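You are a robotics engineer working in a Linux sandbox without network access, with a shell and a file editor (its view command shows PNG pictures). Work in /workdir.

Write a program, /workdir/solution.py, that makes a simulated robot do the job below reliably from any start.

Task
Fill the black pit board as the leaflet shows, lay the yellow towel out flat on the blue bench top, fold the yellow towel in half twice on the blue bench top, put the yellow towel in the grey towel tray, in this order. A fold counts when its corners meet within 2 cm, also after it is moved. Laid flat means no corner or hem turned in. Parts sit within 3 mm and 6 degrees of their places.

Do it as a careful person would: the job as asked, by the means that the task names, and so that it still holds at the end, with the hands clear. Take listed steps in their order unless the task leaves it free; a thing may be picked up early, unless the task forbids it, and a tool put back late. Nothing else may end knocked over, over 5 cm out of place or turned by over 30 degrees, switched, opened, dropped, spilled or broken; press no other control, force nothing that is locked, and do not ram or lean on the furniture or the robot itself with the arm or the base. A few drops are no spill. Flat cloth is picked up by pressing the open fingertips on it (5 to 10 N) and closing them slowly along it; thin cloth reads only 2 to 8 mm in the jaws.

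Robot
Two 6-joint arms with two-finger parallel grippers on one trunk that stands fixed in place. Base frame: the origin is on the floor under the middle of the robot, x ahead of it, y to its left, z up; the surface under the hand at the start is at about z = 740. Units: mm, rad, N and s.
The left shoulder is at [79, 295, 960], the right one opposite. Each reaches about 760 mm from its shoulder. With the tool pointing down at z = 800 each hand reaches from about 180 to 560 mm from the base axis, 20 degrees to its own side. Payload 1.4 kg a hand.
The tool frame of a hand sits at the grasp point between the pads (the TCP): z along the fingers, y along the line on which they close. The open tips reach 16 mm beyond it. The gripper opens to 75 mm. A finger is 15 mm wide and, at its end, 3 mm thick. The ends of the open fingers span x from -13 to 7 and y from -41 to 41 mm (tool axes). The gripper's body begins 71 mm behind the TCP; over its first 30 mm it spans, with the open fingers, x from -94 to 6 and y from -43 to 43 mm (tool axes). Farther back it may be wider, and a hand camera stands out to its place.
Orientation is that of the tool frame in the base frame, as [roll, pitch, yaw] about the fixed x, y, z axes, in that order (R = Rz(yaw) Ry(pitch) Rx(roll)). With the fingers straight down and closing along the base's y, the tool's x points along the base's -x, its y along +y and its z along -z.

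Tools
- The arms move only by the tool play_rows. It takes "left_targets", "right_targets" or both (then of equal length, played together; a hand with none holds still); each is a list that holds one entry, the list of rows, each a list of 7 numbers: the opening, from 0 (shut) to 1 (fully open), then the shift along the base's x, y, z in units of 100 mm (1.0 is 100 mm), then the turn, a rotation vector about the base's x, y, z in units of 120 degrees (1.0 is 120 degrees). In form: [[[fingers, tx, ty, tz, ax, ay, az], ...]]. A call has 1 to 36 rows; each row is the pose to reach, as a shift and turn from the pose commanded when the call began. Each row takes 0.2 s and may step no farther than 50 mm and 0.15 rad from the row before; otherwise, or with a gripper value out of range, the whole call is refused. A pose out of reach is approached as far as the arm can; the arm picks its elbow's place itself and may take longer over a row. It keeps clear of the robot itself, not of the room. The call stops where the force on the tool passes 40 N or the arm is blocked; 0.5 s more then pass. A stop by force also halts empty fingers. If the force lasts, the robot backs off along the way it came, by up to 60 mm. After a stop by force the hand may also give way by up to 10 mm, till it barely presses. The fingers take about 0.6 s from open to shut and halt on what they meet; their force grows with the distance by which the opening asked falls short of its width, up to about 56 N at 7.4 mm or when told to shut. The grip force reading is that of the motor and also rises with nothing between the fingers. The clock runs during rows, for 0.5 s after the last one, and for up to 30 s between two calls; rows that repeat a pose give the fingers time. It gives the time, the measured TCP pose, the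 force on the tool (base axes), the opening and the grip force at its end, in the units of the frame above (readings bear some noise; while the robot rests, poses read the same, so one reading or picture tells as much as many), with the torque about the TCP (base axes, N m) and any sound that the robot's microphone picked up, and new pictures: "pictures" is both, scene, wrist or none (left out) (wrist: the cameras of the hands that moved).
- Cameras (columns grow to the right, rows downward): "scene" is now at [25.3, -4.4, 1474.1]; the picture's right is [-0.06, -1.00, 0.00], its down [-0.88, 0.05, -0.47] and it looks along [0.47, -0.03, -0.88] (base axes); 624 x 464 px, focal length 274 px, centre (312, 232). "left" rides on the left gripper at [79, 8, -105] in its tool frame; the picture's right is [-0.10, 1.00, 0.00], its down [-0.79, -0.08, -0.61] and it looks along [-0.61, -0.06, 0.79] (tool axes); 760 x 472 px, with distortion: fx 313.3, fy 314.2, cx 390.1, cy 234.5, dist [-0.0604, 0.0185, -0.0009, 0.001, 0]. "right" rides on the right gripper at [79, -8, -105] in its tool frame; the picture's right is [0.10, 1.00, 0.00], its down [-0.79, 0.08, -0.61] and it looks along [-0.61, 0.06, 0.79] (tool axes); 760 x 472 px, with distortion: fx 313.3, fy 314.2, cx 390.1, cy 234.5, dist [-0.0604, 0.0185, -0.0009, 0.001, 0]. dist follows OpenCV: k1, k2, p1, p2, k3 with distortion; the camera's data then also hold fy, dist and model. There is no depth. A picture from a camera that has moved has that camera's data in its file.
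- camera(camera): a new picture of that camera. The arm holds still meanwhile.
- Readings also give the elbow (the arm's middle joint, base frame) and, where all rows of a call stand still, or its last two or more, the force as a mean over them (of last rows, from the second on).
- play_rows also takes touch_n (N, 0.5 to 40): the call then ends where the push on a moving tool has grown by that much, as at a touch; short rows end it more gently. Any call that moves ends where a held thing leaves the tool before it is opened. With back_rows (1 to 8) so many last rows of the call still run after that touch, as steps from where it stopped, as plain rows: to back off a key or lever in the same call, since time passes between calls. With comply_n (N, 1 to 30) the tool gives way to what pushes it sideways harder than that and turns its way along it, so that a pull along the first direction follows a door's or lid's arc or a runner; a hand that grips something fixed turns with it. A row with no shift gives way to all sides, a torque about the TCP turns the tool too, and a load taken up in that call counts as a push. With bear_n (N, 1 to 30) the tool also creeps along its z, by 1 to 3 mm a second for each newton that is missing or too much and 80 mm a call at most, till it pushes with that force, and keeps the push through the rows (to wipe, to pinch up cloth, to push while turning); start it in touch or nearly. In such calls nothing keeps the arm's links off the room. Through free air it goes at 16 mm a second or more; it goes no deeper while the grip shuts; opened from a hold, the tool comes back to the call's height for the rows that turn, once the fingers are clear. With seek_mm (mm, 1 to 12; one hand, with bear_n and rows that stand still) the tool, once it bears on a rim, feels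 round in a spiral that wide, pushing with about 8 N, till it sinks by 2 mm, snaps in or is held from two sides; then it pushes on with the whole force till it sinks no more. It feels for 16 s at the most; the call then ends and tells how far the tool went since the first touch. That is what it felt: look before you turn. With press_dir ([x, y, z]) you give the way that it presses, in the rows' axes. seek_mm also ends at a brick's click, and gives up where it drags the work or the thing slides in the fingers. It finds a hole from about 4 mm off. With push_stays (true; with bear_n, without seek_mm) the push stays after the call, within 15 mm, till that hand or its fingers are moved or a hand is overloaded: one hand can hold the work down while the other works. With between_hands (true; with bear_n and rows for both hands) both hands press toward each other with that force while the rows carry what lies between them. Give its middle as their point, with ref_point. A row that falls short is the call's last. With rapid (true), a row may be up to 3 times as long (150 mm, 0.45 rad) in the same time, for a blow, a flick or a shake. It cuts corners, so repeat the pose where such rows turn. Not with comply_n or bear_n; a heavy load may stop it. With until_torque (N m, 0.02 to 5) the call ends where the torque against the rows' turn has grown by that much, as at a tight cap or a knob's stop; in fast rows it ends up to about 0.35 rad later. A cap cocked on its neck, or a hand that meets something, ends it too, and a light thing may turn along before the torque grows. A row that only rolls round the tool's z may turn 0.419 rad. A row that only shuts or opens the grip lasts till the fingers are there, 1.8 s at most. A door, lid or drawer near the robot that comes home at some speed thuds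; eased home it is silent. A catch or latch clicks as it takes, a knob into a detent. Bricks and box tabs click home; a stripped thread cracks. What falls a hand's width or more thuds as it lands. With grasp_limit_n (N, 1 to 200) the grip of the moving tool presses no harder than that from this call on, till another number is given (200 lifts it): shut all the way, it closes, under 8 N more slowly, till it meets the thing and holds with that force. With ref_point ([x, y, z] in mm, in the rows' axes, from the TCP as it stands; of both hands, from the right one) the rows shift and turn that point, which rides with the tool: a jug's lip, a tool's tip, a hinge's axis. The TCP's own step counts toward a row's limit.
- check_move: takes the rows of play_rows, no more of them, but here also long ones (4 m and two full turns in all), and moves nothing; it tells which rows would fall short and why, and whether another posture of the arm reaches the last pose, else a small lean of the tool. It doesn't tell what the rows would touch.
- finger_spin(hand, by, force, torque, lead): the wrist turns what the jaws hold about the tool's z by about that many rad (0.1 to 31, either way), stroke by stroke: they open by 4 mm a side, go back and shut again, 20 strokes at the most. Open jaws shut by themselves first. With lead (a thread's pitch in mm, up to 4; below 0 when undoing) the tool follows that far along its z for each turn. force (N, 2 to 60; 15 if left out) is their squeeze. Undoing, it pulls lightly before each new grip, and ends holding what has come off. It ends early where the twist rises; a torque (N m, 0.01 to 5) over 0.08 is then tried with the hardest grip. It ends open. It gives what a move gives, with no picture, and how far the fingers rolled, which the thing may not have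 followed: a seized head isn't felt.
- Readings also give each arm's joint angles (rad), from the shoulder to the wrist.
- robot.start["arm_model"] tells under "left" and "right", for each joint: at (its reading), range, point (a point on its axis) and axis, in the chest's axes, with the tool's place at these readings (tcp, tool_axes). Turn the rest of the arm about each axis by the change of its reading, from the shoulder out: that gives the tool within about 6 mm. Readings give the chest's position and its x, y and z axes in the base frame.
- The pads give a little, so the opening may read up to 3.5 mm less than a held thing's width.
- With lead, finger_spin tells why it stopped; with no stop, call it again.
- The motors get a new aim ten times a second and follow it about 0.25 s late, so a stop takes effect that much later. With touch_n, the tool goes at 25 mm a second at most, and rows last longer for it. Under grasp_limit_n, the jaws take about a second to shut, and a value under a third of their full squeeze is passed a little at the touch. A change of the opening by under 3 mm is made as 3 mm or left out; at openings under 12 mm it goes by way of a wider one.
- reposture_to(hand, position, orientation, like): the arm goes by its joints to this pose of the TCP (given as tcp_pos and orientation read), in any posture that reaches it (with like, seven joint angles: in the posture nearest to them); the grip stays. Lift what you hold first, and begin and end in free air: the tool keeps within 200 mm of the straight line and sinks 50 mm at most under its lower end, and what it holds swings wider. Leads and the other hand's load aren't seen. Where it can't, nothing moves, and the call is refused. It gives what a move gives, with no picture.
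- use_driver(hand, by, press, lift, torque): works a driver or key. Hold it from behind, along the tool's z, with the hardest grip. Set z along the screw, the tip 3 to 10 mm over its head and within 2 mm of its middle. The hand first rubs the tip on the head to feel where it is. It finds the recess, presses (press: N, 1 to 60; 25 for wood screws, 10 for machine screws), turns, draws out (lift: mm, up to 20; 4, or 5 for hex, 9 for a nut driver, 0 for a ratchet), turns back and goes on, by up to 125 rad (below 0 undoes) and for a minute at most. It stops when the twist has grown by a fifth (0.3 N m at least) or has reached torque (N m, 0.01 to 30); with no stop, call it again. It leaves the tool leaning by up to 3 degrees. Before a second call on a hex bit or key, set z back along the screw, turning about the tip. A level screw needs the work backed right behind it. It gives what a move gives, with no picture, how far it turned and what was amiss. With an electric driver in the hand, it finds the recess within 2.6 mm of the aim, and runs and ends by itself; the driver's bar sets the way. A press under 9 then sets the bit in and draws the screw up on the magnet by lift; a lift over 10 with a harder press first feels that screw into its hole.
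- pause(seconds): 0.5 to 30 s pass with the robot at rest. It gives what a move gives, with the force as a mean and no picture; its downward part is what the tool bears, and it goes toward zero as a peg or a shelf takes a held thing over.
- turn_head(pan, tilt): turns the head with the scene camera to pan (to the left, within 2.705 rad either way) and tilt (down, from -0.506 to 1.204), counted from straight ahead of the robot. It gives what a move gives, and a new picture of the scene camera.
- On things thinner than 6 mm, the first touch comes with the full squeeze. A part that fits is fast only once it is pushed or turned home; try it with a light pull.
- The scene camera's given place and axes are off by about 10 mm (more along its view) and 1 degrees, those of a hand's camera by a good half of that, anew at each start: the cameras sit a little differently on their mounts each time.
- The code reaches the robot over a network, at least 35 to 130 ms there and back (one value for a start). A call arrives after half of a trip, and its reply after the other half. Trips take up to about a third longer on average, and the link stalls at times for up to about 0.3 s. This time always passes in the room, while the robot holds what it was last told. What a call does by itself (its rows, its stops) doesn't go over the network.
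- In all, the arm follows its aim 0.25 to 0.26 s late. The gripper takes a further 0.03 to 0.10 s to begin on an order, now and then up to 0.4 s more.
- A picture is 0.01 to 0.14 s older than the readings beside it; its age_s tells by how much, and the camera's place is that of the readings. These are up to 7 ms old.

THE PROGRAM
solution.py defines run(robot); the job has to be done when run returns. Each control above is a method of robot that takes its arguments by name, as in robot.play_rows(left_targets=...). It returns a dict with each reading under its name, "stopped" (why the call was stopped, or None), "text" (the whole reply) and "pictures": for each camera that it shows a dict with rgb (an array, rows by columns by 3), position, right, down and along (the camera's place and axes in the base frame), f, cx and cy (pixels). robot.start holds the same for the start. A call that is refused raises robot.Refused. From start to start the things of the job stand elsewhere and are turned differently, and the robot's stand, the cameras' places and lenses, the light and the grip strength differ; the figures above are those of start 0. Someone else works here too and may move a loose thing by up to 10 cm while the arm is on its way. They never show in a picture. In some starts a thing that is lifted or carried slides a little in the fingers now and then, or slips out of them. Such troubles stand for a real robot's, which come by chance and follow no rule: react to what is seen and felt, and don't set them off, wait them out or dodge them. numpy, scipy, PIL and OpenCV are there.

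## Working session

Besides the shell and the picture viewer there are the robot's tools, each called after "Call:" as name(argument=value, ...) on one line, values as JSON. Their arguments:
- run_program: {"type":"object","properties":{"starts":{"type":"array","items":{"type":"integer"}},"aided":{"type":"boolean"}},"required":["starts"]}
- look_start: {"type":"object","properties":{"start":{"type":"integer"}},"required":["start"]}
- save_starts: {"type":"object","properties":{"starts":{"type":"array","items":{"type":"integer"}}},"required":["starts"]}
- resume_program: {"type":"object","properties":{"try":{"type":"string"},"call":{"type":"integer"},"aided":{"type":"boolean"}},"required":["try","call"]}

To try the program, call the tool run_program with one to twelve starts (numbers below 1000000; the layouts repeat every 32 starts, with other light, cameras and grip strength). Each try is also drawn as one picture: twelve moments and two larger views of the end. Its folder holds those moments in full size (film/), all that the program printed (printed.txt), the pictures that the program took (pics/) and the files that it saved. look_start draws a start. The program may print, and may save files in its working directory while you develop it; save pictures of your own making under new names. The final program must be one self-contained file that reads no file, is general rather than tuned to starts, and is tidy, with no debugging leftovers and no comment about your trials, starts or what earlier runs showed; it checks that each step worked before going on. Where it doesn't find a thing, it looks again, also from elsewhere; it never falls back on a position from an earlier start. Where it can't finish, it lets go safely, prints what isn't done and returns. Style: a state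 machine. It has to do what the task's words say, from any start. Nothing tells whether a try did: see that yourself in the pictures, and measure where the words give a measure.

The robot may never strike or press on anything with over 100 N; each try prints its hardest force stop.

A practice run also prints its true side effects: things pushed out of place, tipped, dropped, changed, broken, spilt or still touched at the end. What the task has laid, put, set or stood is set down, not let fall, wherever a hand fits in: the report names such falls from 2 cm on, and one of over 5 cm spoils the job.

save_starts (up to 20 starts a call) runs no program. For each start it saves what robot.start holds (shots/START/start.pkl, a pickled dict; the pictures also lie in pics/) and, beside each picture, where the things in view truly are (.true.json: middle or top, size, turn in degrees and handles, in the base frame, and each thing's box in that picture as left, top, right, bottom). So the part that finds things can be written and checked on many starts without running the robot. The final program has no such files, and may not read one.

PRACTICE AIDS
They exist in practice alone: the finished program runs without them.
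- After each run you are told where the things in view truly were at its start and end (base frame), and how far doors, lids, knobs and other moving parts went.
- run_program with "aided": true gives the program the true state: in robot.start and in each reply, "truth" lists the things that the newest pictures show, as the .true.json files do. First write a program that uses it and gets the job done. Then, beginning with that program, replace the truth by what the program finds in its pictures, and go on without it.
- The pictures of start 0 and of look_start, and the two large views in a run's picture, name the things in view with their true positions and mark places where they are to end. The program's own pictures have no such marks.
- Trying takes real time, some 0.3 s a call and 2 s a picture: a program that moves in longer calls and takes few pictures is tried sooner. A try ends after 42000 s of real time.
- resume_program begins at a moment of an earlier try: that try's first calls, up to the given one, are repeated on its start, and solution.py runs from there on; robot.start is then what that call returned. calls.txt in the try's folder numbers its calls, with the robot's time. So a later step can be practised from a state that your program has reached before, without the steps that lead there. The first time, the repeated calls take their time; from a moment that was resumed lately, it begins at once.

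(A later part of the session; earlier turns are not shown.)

```bash
cd /workdir; echo 528; sed -n '/astray/,$p' runs/045_start528/log.txt | grep -v "recover\|displacement\|lay_out TROUBLE\|pinch TROUBLE" | sed -E 's/^ *[0-9]+ +[0-9.]+ //; s/ was .*//; s/\| open.*//' | cut -c1-230 | head -48
```

```text
528
#294 astray []
#296 >lay_out area 0.292 sides [185  82 203 218] flaw 26 q01 [[576,-30],[465,-178]] 
#296 make_room (array([ 485., -130.]), np.float64(0.2), array([0., 0.]))
#303 shut CORNER [('r', [514, -185], '103/25/-9', '47/25/0', 'miss', [3, 0, 1], [-6, -1, -6], 4.1)]
#304 lifted [(4.1, [510, -184, 22])] [[480, -116, 8], [511, -189, 17], [737, -159, 3], [554, -27, 6]]
#307 carry ([('r', [364, -77, 17], array([ 3., -1.,  3.]), 3.9)], '[[500, -10, 3], [366, -78, 14], [532, -280, 3], [674, -32, 4]]')
#307 letgo [('r', [367, -78, 20], 3.9)] [[500, -10, 3], [366, -78, 14], [532, -280, 3], [674, -32, 4]]
#309 draw_near 
#311 >lay_out area 0.601 sides [308 290 238 164] flaw 34 q01 [[314,-79],[540,-289]] 
#320 shut CORNER [('l', [376, -80], '-68/25/9', '-80/25/19', 'miss', [2, -3, 5], [-1, -4, 1], 3.5), ('r', [548, -246], '-41/25/9', '-80/25/19', 'miss', [5, 1, 1], [2, -2, -7], 0.0)]
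#321 lifted [(3.2, [373, -80, 23]), (0.0, [550, -248, 17])] [[501, -10, 3], [358, -67, 18], [535, -282, 3], [674, -32, 4]]
#323 letgo [('l', [373, -80, 23], 3.2), ('r', [550, -248, 17], 0.0)] [[501, -10, 3], [358, -67, 18], [535, -282, 3], [674, -32, 4]]
#325 PRINT Setback: a pinch has not taken the layers it should. 
#328 >lay_out area 0.607 sides [310 292 250 151] flaw 36 q01 [[317,-80],[544,-291]] 
#337 shut CORNER [('l', [381, -75], '-61/25/9', '-80/25/19', 'miss', [3, -4, 5], [-1, -2, -2], 3.7), ('r', [552, -246], '-42/25/9', '-80/25/19', 'miss', [2, 1, 0], [0, -1, -8], 1.6)]
#338 lifted [(3.7, [380, -74, 22]), (0.0, [550, -247, 17])] [[500, -10, 3], [362, -64, 13], [533, -281, 3], [674, -32, 4]]
#340 letgo [('l', [380, -74, 22], 3.7), ('r', [550, -247, 17], 0.0)] [[500, -10, 3], [362, -64, 13], [533, -281, 3], [674, -32, 4]]
#342 PRINT Setback: a pinch has not taken the layers it should. 
#345 >lay_out area 0.601 sides [311 292 247 149] flaw 35 q01 [[320,-72],[541,-292]] 
#352 shut CORNER [('l', [374, -81], '-104/15/9', '-47/25/0', 'miss', [1, -3, 5], [-6, 1, -2], 3.2)]
#353 lifted [(3.2, [370, -80, 25])] [[501, -10, 3], [371, -76, 16], [533, -280, 3], [674, -32, 4]]
#356 carry ([('l', [371, -125, 17], array([ 3., -1.,  5.]), 3.2)], '[[501, -9, 3], [374, -125, 13], [539, -283, 3], [674, -32, 4]]')
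#356 letgo [('l', [374, -126, 22], 3.2)] [[501, -9, 3], [374, -125, 13], [539, -283, 3], [674, -32, 4]]
#358 draw_near 
#360 >lay_out area 0.634 sides [307 285 253 167] flaw 32 q01 [[306,-104],[552,-288]] 
#369 shut CORNER [('l', [365, -97], '-46/15/9', '-80/15/19', 'miss', [0, -1, 6], [-5, -6, -1], 0.0), ('r', [555, -247], '-40/15/9', '-80/15/19', 'miss', [2, 1, 1], [-4, -2, -8], 0.0)]
#370 lifted [(0.0, [363, -98, 24]), (0.0, [554, -248, 20])] [[501, -9, 3], [335, -84, 3], [541, -285, 3], [674, -31, 4]]
#372 letgo [('l', [363, -98, 24], 0.0), ('r', [554, -248, 20], 0.0)] [[501, -9, 3], [335, -84, 3], [541, -285, 3], [674, -31, 4]]
#374 PRINT Setback: a pinch has not taken the layers it should. 
#377 >lay_out area 0.624 sides [306 290 256 148] flaw 34 q01 [[321,-93],[550,-295]] 
#386 shut CORNER [('l', [378, -80], '-52/15/9', '-80/15/19', 'miss', [1, -2, 5], [-1, -3, 1], 3.7), ('r', [557, -250], '-40/35/9', '-80/25/19', 'miss', [4, 2, 1], [2, -1, -8], 0.0)]
#387 lifted [(3.7, [377, -80, 27]), (0.0, [553, -251, 11])] [[501, -9, 3], [359, -67, 29], [539, -285, 3], [674, -32, 4]]
#389 letgo [('l', [377, -80, 27], 3.7), ('r', [553, -251, 11], 0.0)] [[501, -9, 3], [359, -67, 29], [539, -285, 3], [674, -32, 4]]
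#391 PRINT Setback: a pinch has not taken the layers it should. 
#392 see_towel TROUBLE there is no clear way for the arm
#392 PRINT Setback: there is no clear way for the arm. 
#393 see_towel TROUBLE there is no clear way for the arm
#393 PRINT Setback: there is no clear way for the arm. 
#394 see_towel TROUBLE there is no clear way for the arm
#394 PRINT Setback: there is no clear way for the arm. 
#395 see_towel TROUBLE there is no clear way for the arm
#395 PRINT Setback: there is no clear way for the arm. 
#396 see_towel TROUBLE there is no clear way for the arm
#396 PRINT Setback: there is no clear way for the arm. 
#397 see_towel TROUBLE there is no clear way for the arm
#397 PRINT Setback: there is no clear way for the arm. 
#398 see_towel TROUBLE there is no clear way for the arm
#398 PRINT Setback: there is no clear way for the arm. 
```

```bash
cd /workdir; echo 516; head -24 runs/045_start516/log.txt | grep -v "PRINT\|recover" | cut -c1-150;  sed -n '/astray/,$p' runs/045_start516/log.txt | grep -v "recover\|TROUBLE" | sed -E 's/^ *[0-9]+ +[0-9.]+ //; s/ was .*//' | cut -c1-250 | head -60
```

```text
516
  30   6.3 #7 get_ready TROUBLE the pit board is not to be seen
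  52  11.7 #15 get_ready TROUBLE the pit board is not to be seen
  81  16.9 #23 get_ready TROUBLE the pit board is not to be seen
 105  22.1 #31 get_ready TROUBLE the pit board is not to be seen
 122  25.7 #37 get_ready TROUBLE the bench's edges are unclear
 147  30.9 #45 get_ready TROUBLE the pit board is not to be seen
 169  36.0 #53 get_ready TROUBLE the pit board is not to be seen
 190  41.5 #61 get_ready TROUBLE the pit board is not to be seen
#351 astray []
#351 seat ('pressure tester', (array([ 0.8, -3.5, 64. ]), 0, [594.0, 250.0, 763.0], -104.0))
#353 find_board (array([576.9, 187.3, 740. ]), -1.8181205303805712)
#357 astray []
#359 >lay_out area 0.309 sides [178  96 204 241] flaw 28 q01 [[467,-84],[390,-245]] | open 0.33 [[411,-111,3],[419,-198,3],[670,-127,3],[453,-37,29]]
#359 make_room (array([ 405., -100.]), np.float64(0.0), array([0., 0.]))
#361 displacement ('r', array([-12.5,  -2.5]), 0.04)
#366 shut CORNER [('r', [443, -237], '109/25/-9', '52/15/0', 'miss', [3, 0, 6], [-2, -1, 2], 4.9)]
#367 lifted [(4.5, [441, -236, 34])] [[396, -165, 26], [447, -194, 22], [682, -147, 3], [478, 10, 4]]
#370 carry ([('r', [294, -25, 16], array([ 1., -1.,  5.]), 4.5)], '[[430, 70, 3], [292, 38, 8], [445, -188, 3], [521, 48, 5]]')
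#370 letgo [('r', [295, -27, 21], 4.5)] [[430, 70, 3], [292, 38, 8], [445, -188, 3], [521, 48, 5]]
#372 draw_near 
#374 >lay_out area 0.479 sides [266 244 221 123] flaw 38 q01 [[260,-56],[431,-260]] | open 0.51 [[431,71,3],[282,42,3],[445,-190,3],[521,48,5]]
#377 displacement ('l', array([-17.5, -10. ]), 0.03)
#377 PRINT Setback: the towel is not where it
#380 >lay_out area 0.478 sides [266 244 221 123] flaw 38 q01 [[260,-56],[431,-259]] | open 0.51 [[431,71,3],[282,42,3],[445,-190,3],[521,48,5]]
#383 displacement ('l', array([-17.5,  -7.5]), 0.03)
#384 displacement ('r', array([ -5., -10.]), 0.01)
#389 shut CORNER [('l', [309, -34], '-93/15/9', '-90/15/4', 'miss', [2, -3, 3], [-2, -2, 0], 8.0), ('r', [444, -206], '-11/25/9', '-67/15/3', 'miss', [4, 2, 4], [0, -2, -3], 0.0)]
#390 lifted [(8.0, [307, -34, 30]), (0.0, [442, -208, 24])] [[438, 70, 3], [314, 41, 13], [449, -178, 3], [521, 48, 5]]
#392 letgo [('l', [307, -34, 30], 8.0), ('r', [442, -208, 24], 0.0)] [[438, 70, 3], [314, 41, 13], [449, -178, 3], [521, 48, 5]]
#394 PRINT Setback: a pinch has not taken the layers it should. 
#397 >lay_out area 0.497 sides [273 237 228 129] flaw 35 q01 [[243,-56],[434,-252]] | open 0.52 [[438,70,3],[257,32,3],[449,-179,3],[521,48,5]]
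#399 displacement ('l', array([-17.5, -10. ]), 0.03)
#399 PRINT Setback: the towel is not where it
#402 >lay_out area 0.496 sides [272 237 229 129] flaw 35 q01 [[244,-57],[434,-251]] | open 0.52 [[438,70,3],[257,32,3],[449,-179,3],[521,48,5]]
#405 displacement ('l', array([-15. ,  -7.5]), 0.02)
#406 displacement ('r', array([ -5., -10.]), 0.01)
#411 shut CORNER [('l', [292, -28], '-66/15/9', '-90/15/4', 'miss', [1, 0, 3], [-2, -3, -1], 8.4), ('r', [451, -197], '-26/15/9', '-78/0/4', 'miss', [1, 0, 4], [-4, -6, -3], 0.0)]
#412 lifted [(3.5, [291, -25, 30]), (0.0, [449, -202, 24])] [[440, 73, 3], [289, 45, 13], [446, -179, 3], [522, 48, 5]]
#414 letgo [('l', [291, -25, 30], 3.5), ('r', [449, -202, 24], 0.0)] [[440, 73, 3], [289, 45, 13], [446, -179, 3], [522, 48, 5]]
#416 PRINT Setback: a pinch has not taken the layers it should. 
#419 >shake_out area 0.496 sides [273 234 231 128] flaw 34 q01 [[247,-48],[433,-249]] | open 0.52 [[442,72,3],[259,41,5],[446,-179,3],[522,48,5]]
#421 displacement ('r', array([ -5., -10.]), 0.01)
#426 shut TIP [('r', [439, -197], '11/35/9', '86/35/0', 'miss', [0, 0, 1], [0, -2, -3], 2.4)]
#427 lifted [(2.4, [436, -199, 26])] [[442, 72, 3], [259, 41, 5], [435, -143, 21], [522, 48, 5]]
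#431 carry ([('r', [285, -95, 18], array([5., 2., 4.]), 2.4)], '[[519, 36, 3], [520, -157, 44], [306, -45, 16], [510, 40, 9]]')
#431 letgo [('r', [291, -93, 22], 2.4)] [[519, 36, 3], [520, -157, 44], [306, -45, 16], [510, 40, 9]]
#435 >lay_out area 0.442 sides [146 286 211 216] flaw 30 q01 [[391,-20],[263,-91]] | open 0.45 [[519,36,3],[522,-158,43],[288,-33,20],[510,40,10]]
#438 displacement ('l', array([-17.5,  -5. ]), 0.02)
#439 displacement ('r', array([-2.5, -0. ]), 0.03)
#444 shut CORNER [('l', [319, -75], '-47/0/9', '-113/0/3', 'miss', [2, -1, 3], [-2, -5, -3], 7.7), ('r', [532, -185], '-2/15/9', '-78/0/4', 'miss', [0, 0, 0], [-4, -15, -7], 0.0)]
#445 lifted [(7.3, [317, -74, 19]), (0.0, [534, -188, 26])] [[519, 36, 3], [510, -158, 44], [301, -24, 20], [509, 40, 9]]
#447 letgo [('l', [317, -74, 19], 7.3), ('r', [534, -188, 26], 0.0)] [[519, 36, 3], [511, -158, 44], [301, -24, 20], [509, 40, 9]]
#449 PRINT Setback: a pinch has not taken the layers it should. 
#452 >lay_out area 0.444 sides [284 217 224 133] flaw 31 q01 [[267,-76],[507,-229]] | open 0.46 [[519,36,3],[514,-159,44],[285,-19,11],[509,40,9]]
#455 displacement ('l', array([-15.,  -5.]), 0.01)
#456 displacement ('r', array([-0., -0.]), 0.06)
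#461 shut CORNER [('l', [317, -57], '-42/0/9', '-90/0/4', 'miss', [1, 0, 3], [-1, -5, -4], 4.9), ('r', [519, -186], '18/25/9', '-67/0/18', 'miss', [2, 1, 0], [2, -2, -4], 0.0)]
#462 lifted [(4.9, [313, -57, 20]), (0.0, [518, -187, 21])] [[519, 36, 3], [514, -168, 30], [305, 5, 7], [510, 40, 9]]
#464 letgo [('l', [313, -57, 20], 4.9), ('r', [518, -187, 21], 0.0)] [[519, 36, 3], [514, -168, 30], [305, 5, 7], [510, 40, 9]]
#466 PRINT Setback: a pinch has not taken the layers it should. 
#469 >lay_out area 0.446 sides [282 223 230 123] flaw 33 q01 [[271,-65],[498,-232]] | open 0.46 [[519,36,3],[518,-168,27],[286,-3,7],[510,40,9]]
#471 displacement ('l', array([-20. ,  -7.5]), 0.02)
#471 PRINT Setback: the towel is not where it
#474 >lay_out area 0.447 sides [282 223 229 124] flaw 33 q01 [[271,-65],[498,-232]] | open 0.46 [[519,36,3],[518,-168,27],[286,-3,7],[510,40,9]]
#477 displacement ('l', array([-17.5,  -5. ]), 0.02)
#478 displacement ('r', array([  2.5, -10. ]), 0.02)
#483 shut CORNER [('l', [322, -56], '-69/25/9', '-113/35/18', 'miss', [2, -3, 3], [-1, -3, -3], 4.9), ('r', [522, -193], '-12/25/9', '-66/15/4', 'miss', [2, 0, 0], [-6, -15, -6], 2.4)]
#484 lifted [(4.9, [321, -55, 26]), (2.4, [521, -197, 24])] [[518, 35, 3], [522, -135, 22], [325, 19, 9], [509, 40, 9]]
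```

```bash
cd /workdir; cp -r src src_045; wc -l src/*; cat src/90_job.py
```

```text
   109 src/10_geometry.py
    52 src/20_kinematics.py
   257 src/30_vision.py
   229 src/40_models.py
   265 src/45_finding.py
   120 src/47_towel_sight.py
   256 src/50_arms.py
   229 src/60_moving.py
   576 src/70_parts.py
   241 src/75_strokes.py
   374 src/80_towel.py
   254 src/90_job.py
  2962 total
# ---------------------------------------------------------------- the job as a state machine

SETBACKS_ALLOWED = 16
STROKES_ALLOWED = 36
UNCOVERINGS_ALLOWED = 5
MISHAPS = (Trouble, ArithmeticError, LookupError, ValueError, cv2.error)


class Job:
    """Each state does one step and gives the state that follows; the next one begins by checking that step."""

    def __init__(self, robot):
        self.rig, self.scene = Rig(robot), Scene()
        self.mover = Mover(self.rig, self.scene)
        self.handler, self.stroker = Handler(self.mover), Stroker(self.mover)
        self.folder = Folder(self.stroker)
        self.spreader = Spreader(self.folder)
        self.arms = self.rig.arms
        self.stage = self.get_ready
        self.setbacks = self.uncoverings = self.strokes = 0
        self.drawings = self.vain_tries = self.folds = self.centrings = 0
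        self.part = self.place = None
        self.stowed = False

    def run(self):
        state = self.stage
        while state:
            try:
                state = state()
            except MISHAPS as mishap:
                print(f"Setback: {mishap}.")
                self.setbacks += 1
                self.mover.misses += 1
                state = self.recover if self.setbacks <= SETBACKS_ALLOWED else self.give_up

    def must_find(self, view, thing):
        fit = self.scene.find(view, thing, least=0.5)
        if not fit:
            raise Trouble(f"the {thing.name} is not to be seen")
        return fit.T

    def survey(self):
        """Look at all things from the head."""
        self.mover.park()
        scene, view = self.scene, self.rig.head_view()
        if scene.board.T is None:
            scene.board.T = self.must_find(view, scene.board)
        else:
            seen = scene.find(view, scene.board, scene.board.spot()[0], least=0.5)
            if seen and norm(seen.T[:2, 3] - scene.board.T[:2, 3]) > 10:
                scene.board.T = seen.T
        scene.find_leaflet(view)
        scene.find_towel(view)
        scene.note_tray(self.must_find(view, scene.tray))
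        loose = [part for part in scene.parts if part.seat is None]
        scene.glimpse(view, [part for part in loose if part.T is None or not part.is_on_plate()])

    def align_head(self):
        """Correct the head camera's pose by the bench top and the robot's deck."""
        self.rig.head_error = np.eye(4)
        view = self.rig.head_view()
        self.rig.head_error = inv(view.T) @ self.scene.find_bench(view)

    def get_ready(self):
        self.mover.park()
        self.rig.call("turn_head", pan=0.06 * math.sin(-2 * self.setbacks), tilt=1.05 - 0.02 * (self.setbacks % 3))
        for arm in self.arms.values():
            find_mount(self.rig, arm)
        self.scene.board.T = None
        self.align_head()
        self.survey()
        return self.calibrate_arms

    def calibrate_arms(self):
        board, tray = self.scene.board, self.scene.tray
        for hand, views in (("right", ((tray, 4), (board, 4))), ("left", ((board, 6),))):
            arm = self.arms[hand]
            calibrate(arm, [seen for thing, count in views for seen in sightings(self.mover, arm, thing, count)])
            self.mover.travel(arm, parked(hand), rest=0)
        self.stage = self.find_part
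        return self.stage

    def find_part(self):
        self.part = next((part for part in self.scene.parts if part.seat is None), None)
        if not self.part:
            return self.check_board
        found = self.handler.locate(self.part, self.handler.picker(self.part))
        if (not found or self.handler.is_covered(self.part)) and self.uncoverings < UNCOVERINGS_ALLOWED:
            return self.uncover_part
        if not found:
            return self.give_up
        return self.right_part if self.part.has_fallen() else self.seat_part

    def right_part(self):
        self.handler.set_upright(self.part)
        return self.find_part

    def uncover_part(self):
        self.uncoverings += 1
        self.spreader.uncover(self.part, self.uncoverings)
        self.survey()
        return self.find_part

    def seat_part(self):
        self.handler.seat(self.handler.fetch(self.part))
        self.mover.misses = 0
        return self.find_part

    def check_board(self):
        for part in self.handler.astray(self.scene.seated()):
            part.seat = None
            self.handler.search_board(part)
        if len(self.scene.seated()) < len(self.scene.parts):
            self.stage = self.find_part
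            raise Trouble("a part is not in its place")
        self.stage = self.finish if self.stowed else self.see_towel
        return self.stage

    def see_towel(self):
        """Check the last step by the towel's shape, and choose the next."""
        self.survey()
        towel = self.scene.towel
        if not towel:
            raise Trouble("the towel is not to be seen")
        self.strokes += 1
        if self.strokes > STROKES_ALLOWED:
            return self.give_up
        if self.folds == 2 and is_stack(towel, slack=20) and off_centre(self.scene.tray, towel.quad()) < 110:
            return self.centre_stack
        if self.folds == 2 and is_stack(towel):
            return self.stow
        if self.folds == 1 and is_strip(towel):
            return self.fold_again
        if self.folds or self.strokes % 6 == 0 and towel.area < 0.62 * SHEET**2:
            return self.shake_out
        flat = is_flat(towel, slack=7 * (self.drawings > 1))
        return self.fold if flat and self.folder.scheme(towel.quad()) else self.lay_out

    def has_room(self):
        """Tells whether a place is free for spreading the towel; if not, the tray is pushed out of the way."""
        if self.place and self.spreader.is_free(self.place):
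            return True
        self.place, shift = self.spreader.make_room()
        if shift.any():
            self.spreader.slide_tray(shift)
        return not shift.any()

    def shake_out(self):
        """Begin afresh with a towel that lies in layers."""
        if self.has_room():
            self.folds = self.drawings = 0
            self.spreader.shake_out(self.place)
        return self.see_towel

    def lay_out(self):
        """Draw the towel out towards the robot. Where that leaves the held hem tucked in, change ends first."""
        if self.has_room():
            self.vain_tries += 1
            tucked = self.drawings > (self.scene.towel.area > 0.955 * SHEET**2)
            laying = REVERSING if tucked else DRAWING_OUT
            if self.vain_tries % 4 and self.spreader.spread(laying, self.place, lenient=self.vain_tries > 2):
                self.drawings, self.vain_tries = 0 if tucked else self.drawings + 1, 0
            else:
                self.spreader.draw_near(self.place)
                self.drawings = 0
        return self.see_towel

    def fold(self):
        self.folder.fold(self.folder.scheme(self.scene.towel.quad())[1])
        self.folds, self.drawings = 1, 0
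        return self.see_towel

    def fold_again(self):
        route = self.folder.second_fold(self.scene.towel.quad())
        if not route:
            return self.shake_out
        self.stroker.lay(self.stroker.pinch(route, END), END)
        self.folds = 2
        return self.see_towel

    def stow(self):
        stack = self.scene.towel.quad()
        shift = self.spreader.make_way(stack)
        if shift is None:
            return self.shake_out
        if shift.any():
            self.spreader.slide_tray(shift)
        else:
            self.draw_stack(self.folder.stowing(stack))
        return self.see_towel

    def draw_stack(self, route):
        paths = self.stroker.pinch(route, STACK)
        self.scene.tray_touched = True
        self.stroker.lay(paths, STACK)

    def centre_stack(self):
        """See that the stack lies well within the tray's walls, and draw it further in if not."""
        tray, stack = self.scene.tray, self.scene.towel.quad()
        inside = lies_in(tray, self.scene.towel)
        settled = inside and (off_centre(tray, stack) < 31 or self.centrings > 1)
        route = not settled and self.folder.centring(stack)
        if not route:
            return self.put_tray_back if inside else self.shake_out
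        self.centrings += 1
        self.draw_stack(route)
        return self.see_towel

    def put_tray_back(self):
        if norm(self.scene.way_home()) > 20:
            self.spreader.slide_tray(self.scene.way_home())
            return self.see_towel
        self.stowed = True
        return self.check_board

    def finish(self):
        self.mover.park()
        print("The board is filled, and the folded towel lies in the tray.")

    def recover(self):
        """Put down what the hands hold, look at everything anew and take up the stage again."""
        self.free_hands()
        if self.stage == self.find_part and self.part and self.part.seat is None:
            self.handler.search_board(self.part)
        if self.stage not in (self.get_ready, self.see_towel):
            self.survey()
        return self.stage

    def free_hands(self):
        self.stroker.set_down()
        for arm in self.arms.values():
            if arm.held and arm.width < arm.held.width - 5:
                arm.held.T, arm.held = arm.T @ arm.hold, None
        holder = next((arm for arm in self.arms.values() if arm.held), None)
        if holder:
            self.handler.leave_to(holder)
            self.handler.put_aside(holder)
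        self.rig.grip({arm: 50 for arm in self.arms.values()}, grasp_limit_n=200)

    def give_up(self):
        """Let go safely and tell what is left."""
        for step in (self.free_hands, self.mover.park):
            try:
                step()
            except MISHAPS as mishap:
                print(f"Could not get clear: {mishap}.")
        undone = [f"the {part.name} is not on the board" for part in self.scene.parts if part.seat is None]
        undone += ["the towel is not folded twice"] * (self.folds < 2)
        undone += ["the towel is not in the tray, or the tray is not back in its place"] * (not self.stowed)
        print(f"Not done: {'; '.join(undone or ['the last check'])}.")


def run(robot):
    Job(robot).run()
```

```bash
cd /workdir; cat src/60_moving.py
```

```text
# ---------------------------------------------------------------- getting about without touching

SIGHT_LINE = unit([-0.33, 0.0, 0.94])
ARMS_APART = 22
WHIMS = np.arange(9) + 2.0


def strain(arm, T):
    """How awkward a pose is for the arm; infinite where it cannot be held."""
    leeway, elbow = arm.leeway(T), arm.angles_at(T)[2]
    return math.inf if leeway < 0.04 or elbow < 0.6 else max(0, 0.3 - leeway) * 5 + max(0, 1.1 - elbow) * 4


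def crowding(clearance, least=3.0):
    return math.inf if clearance < least else max(0, 12 - clearance) / 4


def least_costly(choices, surcharge):
    """The best of some (cost, ...) choices, or None; the surcharge is only reckoned for those that can win."""
    best = (math.inf,)
    for choice in sorted(choices, key=lambda choice: choice[0]):
        if choice[0] >= best[0]:
            break
        best = min(best, (choice[0] + surcharge(choice), *choice[1:]), key=lambda choice: choice[0])
    return best if best[0] < math.inf else None


def shortest_way(arm, poses, is_clear):
    """The poses along the shortest clear route from the first pose to the second, by way of the others."""
    angles = [arm.angles_at(T) * JOINT_WEIGHTS for T in poses]
    lengths, legs = cdist(angles, angles) + 0.05, {}
    while True:
        before = shortest_path(lengths, indices=0, return_predecessors=True)[1]
        if before[1] < 0:
            return None
        route = [1]
        while route[0] != 0:
            route.insert(0, before[route[0]])
        for leg in zip(route, route[1:]):
            if leg not in legs:
                legs[leg] = arm.sweep(poses[leg[0]], poses[leg[1]])
                if not all(is_clear(T) for T in legs[leg]):
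                    lengths[leg] = 0
                    break
        else:
            return [T for leg in zip(route, route[1:]) for T in legs[leg]]


def aside(hand):
    """Where an arm waits while the other works."""
    return tool([330, 290 if hand == "left" else -380, 1040], 0, rad(30))


class Mover:
    """Chooses poses and ways for the arms that keep clear of the scene and of each other."""

    def __init__(self, rig, scene):
        self.rig, self.scene, self.arms = rig, scene, rig.arms
        self.misses = 0

    def whim(self, T):
        """A cost for a pose that changes with each miss, so that a step is not tried the same way again."""
        return self.misses and min(self.misses, 3) * (1 + math.sin(self.misses * 2.1 + T[:3, :3].ravel() @ WHIMS)) / 2

    def other(self, arm):
        return self.arms[OTHER[arm.hand]]

    def room(self, arm, *but, other=True):
        """A function that gives the arm's clearance at a pose; with low, the fingers may be down at the bench."""
        things = self.scene.obstacles(arm.held, self.other(arm).held, *but)
        mate = self.other(arm).balls(self.other(arm).T) if other else None

        def clearance(T, width=None, low=False, loaded=True):
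            balls = arm.balls(T, width, loaded)
            heights = (balls[:, 2] - balls[:, 3])[balls[:, 3] > (15 if low else -1)] - BENCH
            most = min(75.0, heights.min())
            if T[0, 3] < 350:
                read = arm.reading_at(T)
                most = gap(arm.balls(read, width, False), [(PLATFORM, pose())], min(most, 4 * elbow_room(arm.hand, read)))
            return gap(balls, things, min(most, gap_between(balls, mate) - ARMS_APART) if other else most)

        return clearance

    def way(self, arm, goal, margin, but=()):
        """The shortest clear way through a few raised poses; a tight start or end is left as fast as can be."""
        clearance, start = self.room(arm, *but), arm.true(arm.aim)
        ends = [(T, clearance(T)) for T in (start, goal)]
        vias = [shifted(T, [-0.2 * rise, 0, rise]) for T in (start, goal) for rise in (30, 70, 130, 210)]
        vias += [shifted(start, UP * 50), start @ pose([0, 0, -50])]
        halfway = arm.sweep(start, goal, 2)[0]
        vias += [shifted(halfway, [dx, 0, rise]) for dx in (-70, 0, 70) for rise in (40, 110, 200)]
        vias += [aside(arm.hand), tool([380, 180 * SIDE[arm.hand], 1000], 0, rad(20))]
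        poses = [start, goal] + [T for T in vias if arm.leeway(T) > 0.02]
        for grace, least in ((0, margin), (50, margin), (50, margin / (1 + min(self.misses, 3)))):

            def is_clear(T):
                gone = [max(0, norm(offset(E, T) * [1, 1, 1, 100, 100, 100]) - grace) for E, _ in ends]
                return clearance(T) > min(least, *(left - 1 - grace / 20 + d / 5 for (_, left), d in zip(ends, gone)))

            way = shortest_way(arm, poses, is_clear)
            if way:
                return way
        raise Trouble("there is no clear way for the arm")

    def travel(self, arm, goal, margin=25, but=(), rest=1, alone=True):
        """Go to a pose by a clear way; when the arm works alone, the other makes room for it."""
        other = self.other(arm)
        if alone and not other.held and gap_between(arm.balls(goal), other.balls(other.T)) < 60 + ARMS_APART:
            self.step_aside(other)
        if self.rig.play({arm: self.way(arm, goal, margin, but)}, 0.75 if arm.held else 1.0, rest, trust=0.5):
            raise Trouble("the arm was stopped on its way")

    def step_aside(self, arm):
        if norm(arm.T[:3, 3] - aside(arm.hand)[:3, 3]) > 40:
            if self.rig.play({arm: self.way(arm, aside(arm.hand), 25)}, trust=0.5):
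                raise Trouble("the arm was stopped on its way")

    def park(self):
        """Raise both arms out of the head's sight."""
        ways = {arm: self.way(arm, parked(hand), 25) for hand, arm in self.arms.items()}
        count = max(len(way) for way in ways.values())
        ways = {arm: [pose_along([arm.T] + way, s) for s in np.linspace(0, len(way), count + 1)[1:]] for arm, way in ways.items()}
        if self.rig.play(ways, trust=0.5):
            raise Trouble("the arms were stopped on their way up")

    def viewpoints(self, arm, target, distances, leans=(-20, 0, 15, 30, 45), margin=30):
        """Poses from which the hand's camera sees a point, the handiest first."""
        clearance, choices = self.room(arm, other=False), []
        for k, distance in enumerate(distances):
            for lean, heading in itertools.product(leans, range(-160, 161, 20)):
                T = tool(target, rad(heading), rad(lean))
                T = shifted(T, -T[:3, :3] @ (arm.mount[:3, 3] + distance * SIGHT_LINE))
                angles = arm.angles_at(T)
                if angles[2] > 0.85 and arm.leeway(T) > 0.08:
                    choices.append((arm.distance(T) + abs(lean - 15) / 30 + abs(angles[5]) + k + self.whim(T), T))
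        for _, T in sorted(choices, key=lambda choice: choice[0]):
            eye = apply(T, arm.mount[:3, 3])
            blocked = first_hit(self.scene.things(), eye, unit(target - eye)[None])[0][0] < norm(target - eye) - 60
            if not blocked and clearance(T) > margin:
                yield T

    def look_at(self, arm, target, distances, **options):
        """A picture of a point from the hand's camera, or None where the arm cannot get a view."""
        for T in self.viewpoints(arm, target, distances, **options):
            self.travel(arm, T)
            return self.rig.hand_view(arm)
        return None

    def refit(self, view, thing, spread=(6, 6, 5, 1.2, 1.2, 1.2), reach=30):
        """The outline of the board or the tray in a hand's picture, starting from where it was last seen."""
        seated = self.scene.seated() if thing is self.scene.board else []
        view = view.among(self.scene.things(thing, *seated))
        solids = thing.solids + [moved(solid, part.seat) for part in seated for solid in part.solids]
        guesses = [thing.T]
        if reach:
            tries = [thing.T @ pose([0, 0, z], rz(rad(a))) for a, z in ((0, 0), (-4, 0), (4, 0), (0, 14), (0, -14))]
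            guesses = [T for _, T in slide(view, solids, tries, reach, BENCH_BLUE)[:1]]
        fits = [Fit([view], solids, T, spread, thing.T, (10, 6, 4, 3, 2), BENCH_BLUE) for T in guesses]
        return fits[0] if fits and fits[0].share > 0.6 and fits[0].count > 50 else None

    def find_board(self, first):
        """Find the board again from farther off; gives the view that shows it."""
        board = self.scene.board
        for arm, distances in ((first, (340, 400, 280)), (self.other(first), (400, 480, 560))):
            view = self.look_at(arm, board.middle(), distances, margin=50)
            fit = view and self.refit(view, board, (40, 40, 8, 2, 2, 10), 60)
            if view and not fit:
                fit = self.scene.find(view, board, board.spot()[0], least=0.5)
            if fit:
                board.T = fit.T
                return view
        raise Trouble("the board is not to be seen")


# ---------------------------------------------------------------- calibration


def find_mount(rig, arm):
    """Where the hand's camera really sits, from the outline of the fingers in its picture."""
    view = rig.hand_view(arm)
    view.T, view.things = CAMERA_MOUNT[arm.hand], []
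    solids = [moved(s, pose([0, side * arm.width / 2, 0])) for side in (1, -1) for s in FINGERS[side]] + PALM
    guesses = [pose(-view.T[:3, 2] * d) for d in range(-30, 36, 5)]
    guess = pose(slide(view, solids, guesses, 50, ANY_BACKDROP)[0][1][:3, 3])
    fit = Fit([view], solids, guess, [8, 8, 10, 0.3, 0.3, 0.3], pose(), (12, 8, 5, 3, 2), ANY_BACKDROP)
    if fit.share < 0.6:
        raise Trouble("the fingers are unclear in the hand's picture")
    arm.mount = inv(fit.T) @ view.T


def sightings(mover, arm, thing, count):
    """See a thing from poses that differ widely; (reading, its pose in the tool frame and on the bench, weights)."""
    poses = list(mover.viewpoints(arm, thing.middle(), (290, 350, 420, 500, 580, 660), range(0, 76, 15), 60))
    angles = np.reshape([arm.angles_at(T) for T in poses], (-1, 6)) * [1.5, 1.5, 1, 1, 1, 0.5]
    nearness = np.array([np.clip(1.5 - norm(T[:3, 3] - thing.middle()) / 500, 0.2, 1) for T in poses])
    chosen = [0] if poses else []
    while len(chosen) < min(count + 3, len(poses)):
        chosen.append((cdist(angles, angles[chosen]).min(1) * nearness).argmax())
    planned, spare, found = chosen[:count], chosen[count:], []
    doubt = np.diag([0.3] * 3 + [0.001] * 3) * (1 if thing is mover.scene.board else 4)
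    while planned:
        k = min(planned, key=lambda k: arm.distance(poses[k]))
        planned.remove(k)
        mover.travel(arm, poses[k], margin=60, rest=2)
        fit = mover.refit(mover.rig.hand_view(arm), thing, (40, 40, 40, 6, 6, 6), 90)
        if fit and fit.count > 100:
            found.append((arm.read, inv(arm.T) @ fit.T, thing.T, np.linalg.cholesky(inv(fit.cov / 4 + doubt**2)).T))
        elif spare:
            planned.append(spare.pop(0))
    return found


def calibrate(arm, seen):
    """Find the joint offsets, the sag and the shift of an arm that make its sightings agree with the head's."""
    if len(seen) < 2:
        raise Trouble(f"the {arm.hand} hand has seen too little to calibrate its arm")

    def residuals(x):
        arm.offsets, arm.sag, arm.shift = rad(2.5) * x[:6], rad(0.3) + rad(0.12) * x[6:9], [12, 9, 4] * x[9:12]
        twist, misses = pose(R=rotm(rad(0.25) * x[12:])), [x]
        for read, relative, T, weights in seen:
            miss = weights @ offset(arm.true(read) @ twist @ relative, T)
            misses.append(miss / (1 + miss @ miss / 60) ** 0.25)
        return np.concatenate(misses)

    x = least_squares(residuals, np.zeros(15), max_nfev=25).x
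    if np.median(abs(residuals(x)[len(x) :])) > 3:
        raise Trouble(f"the sightings of the {arm.hand} hand do not agree")
    arm.mount = pose(R=rotm(rad(0.25) * x[12:])) @ arm.mount
```

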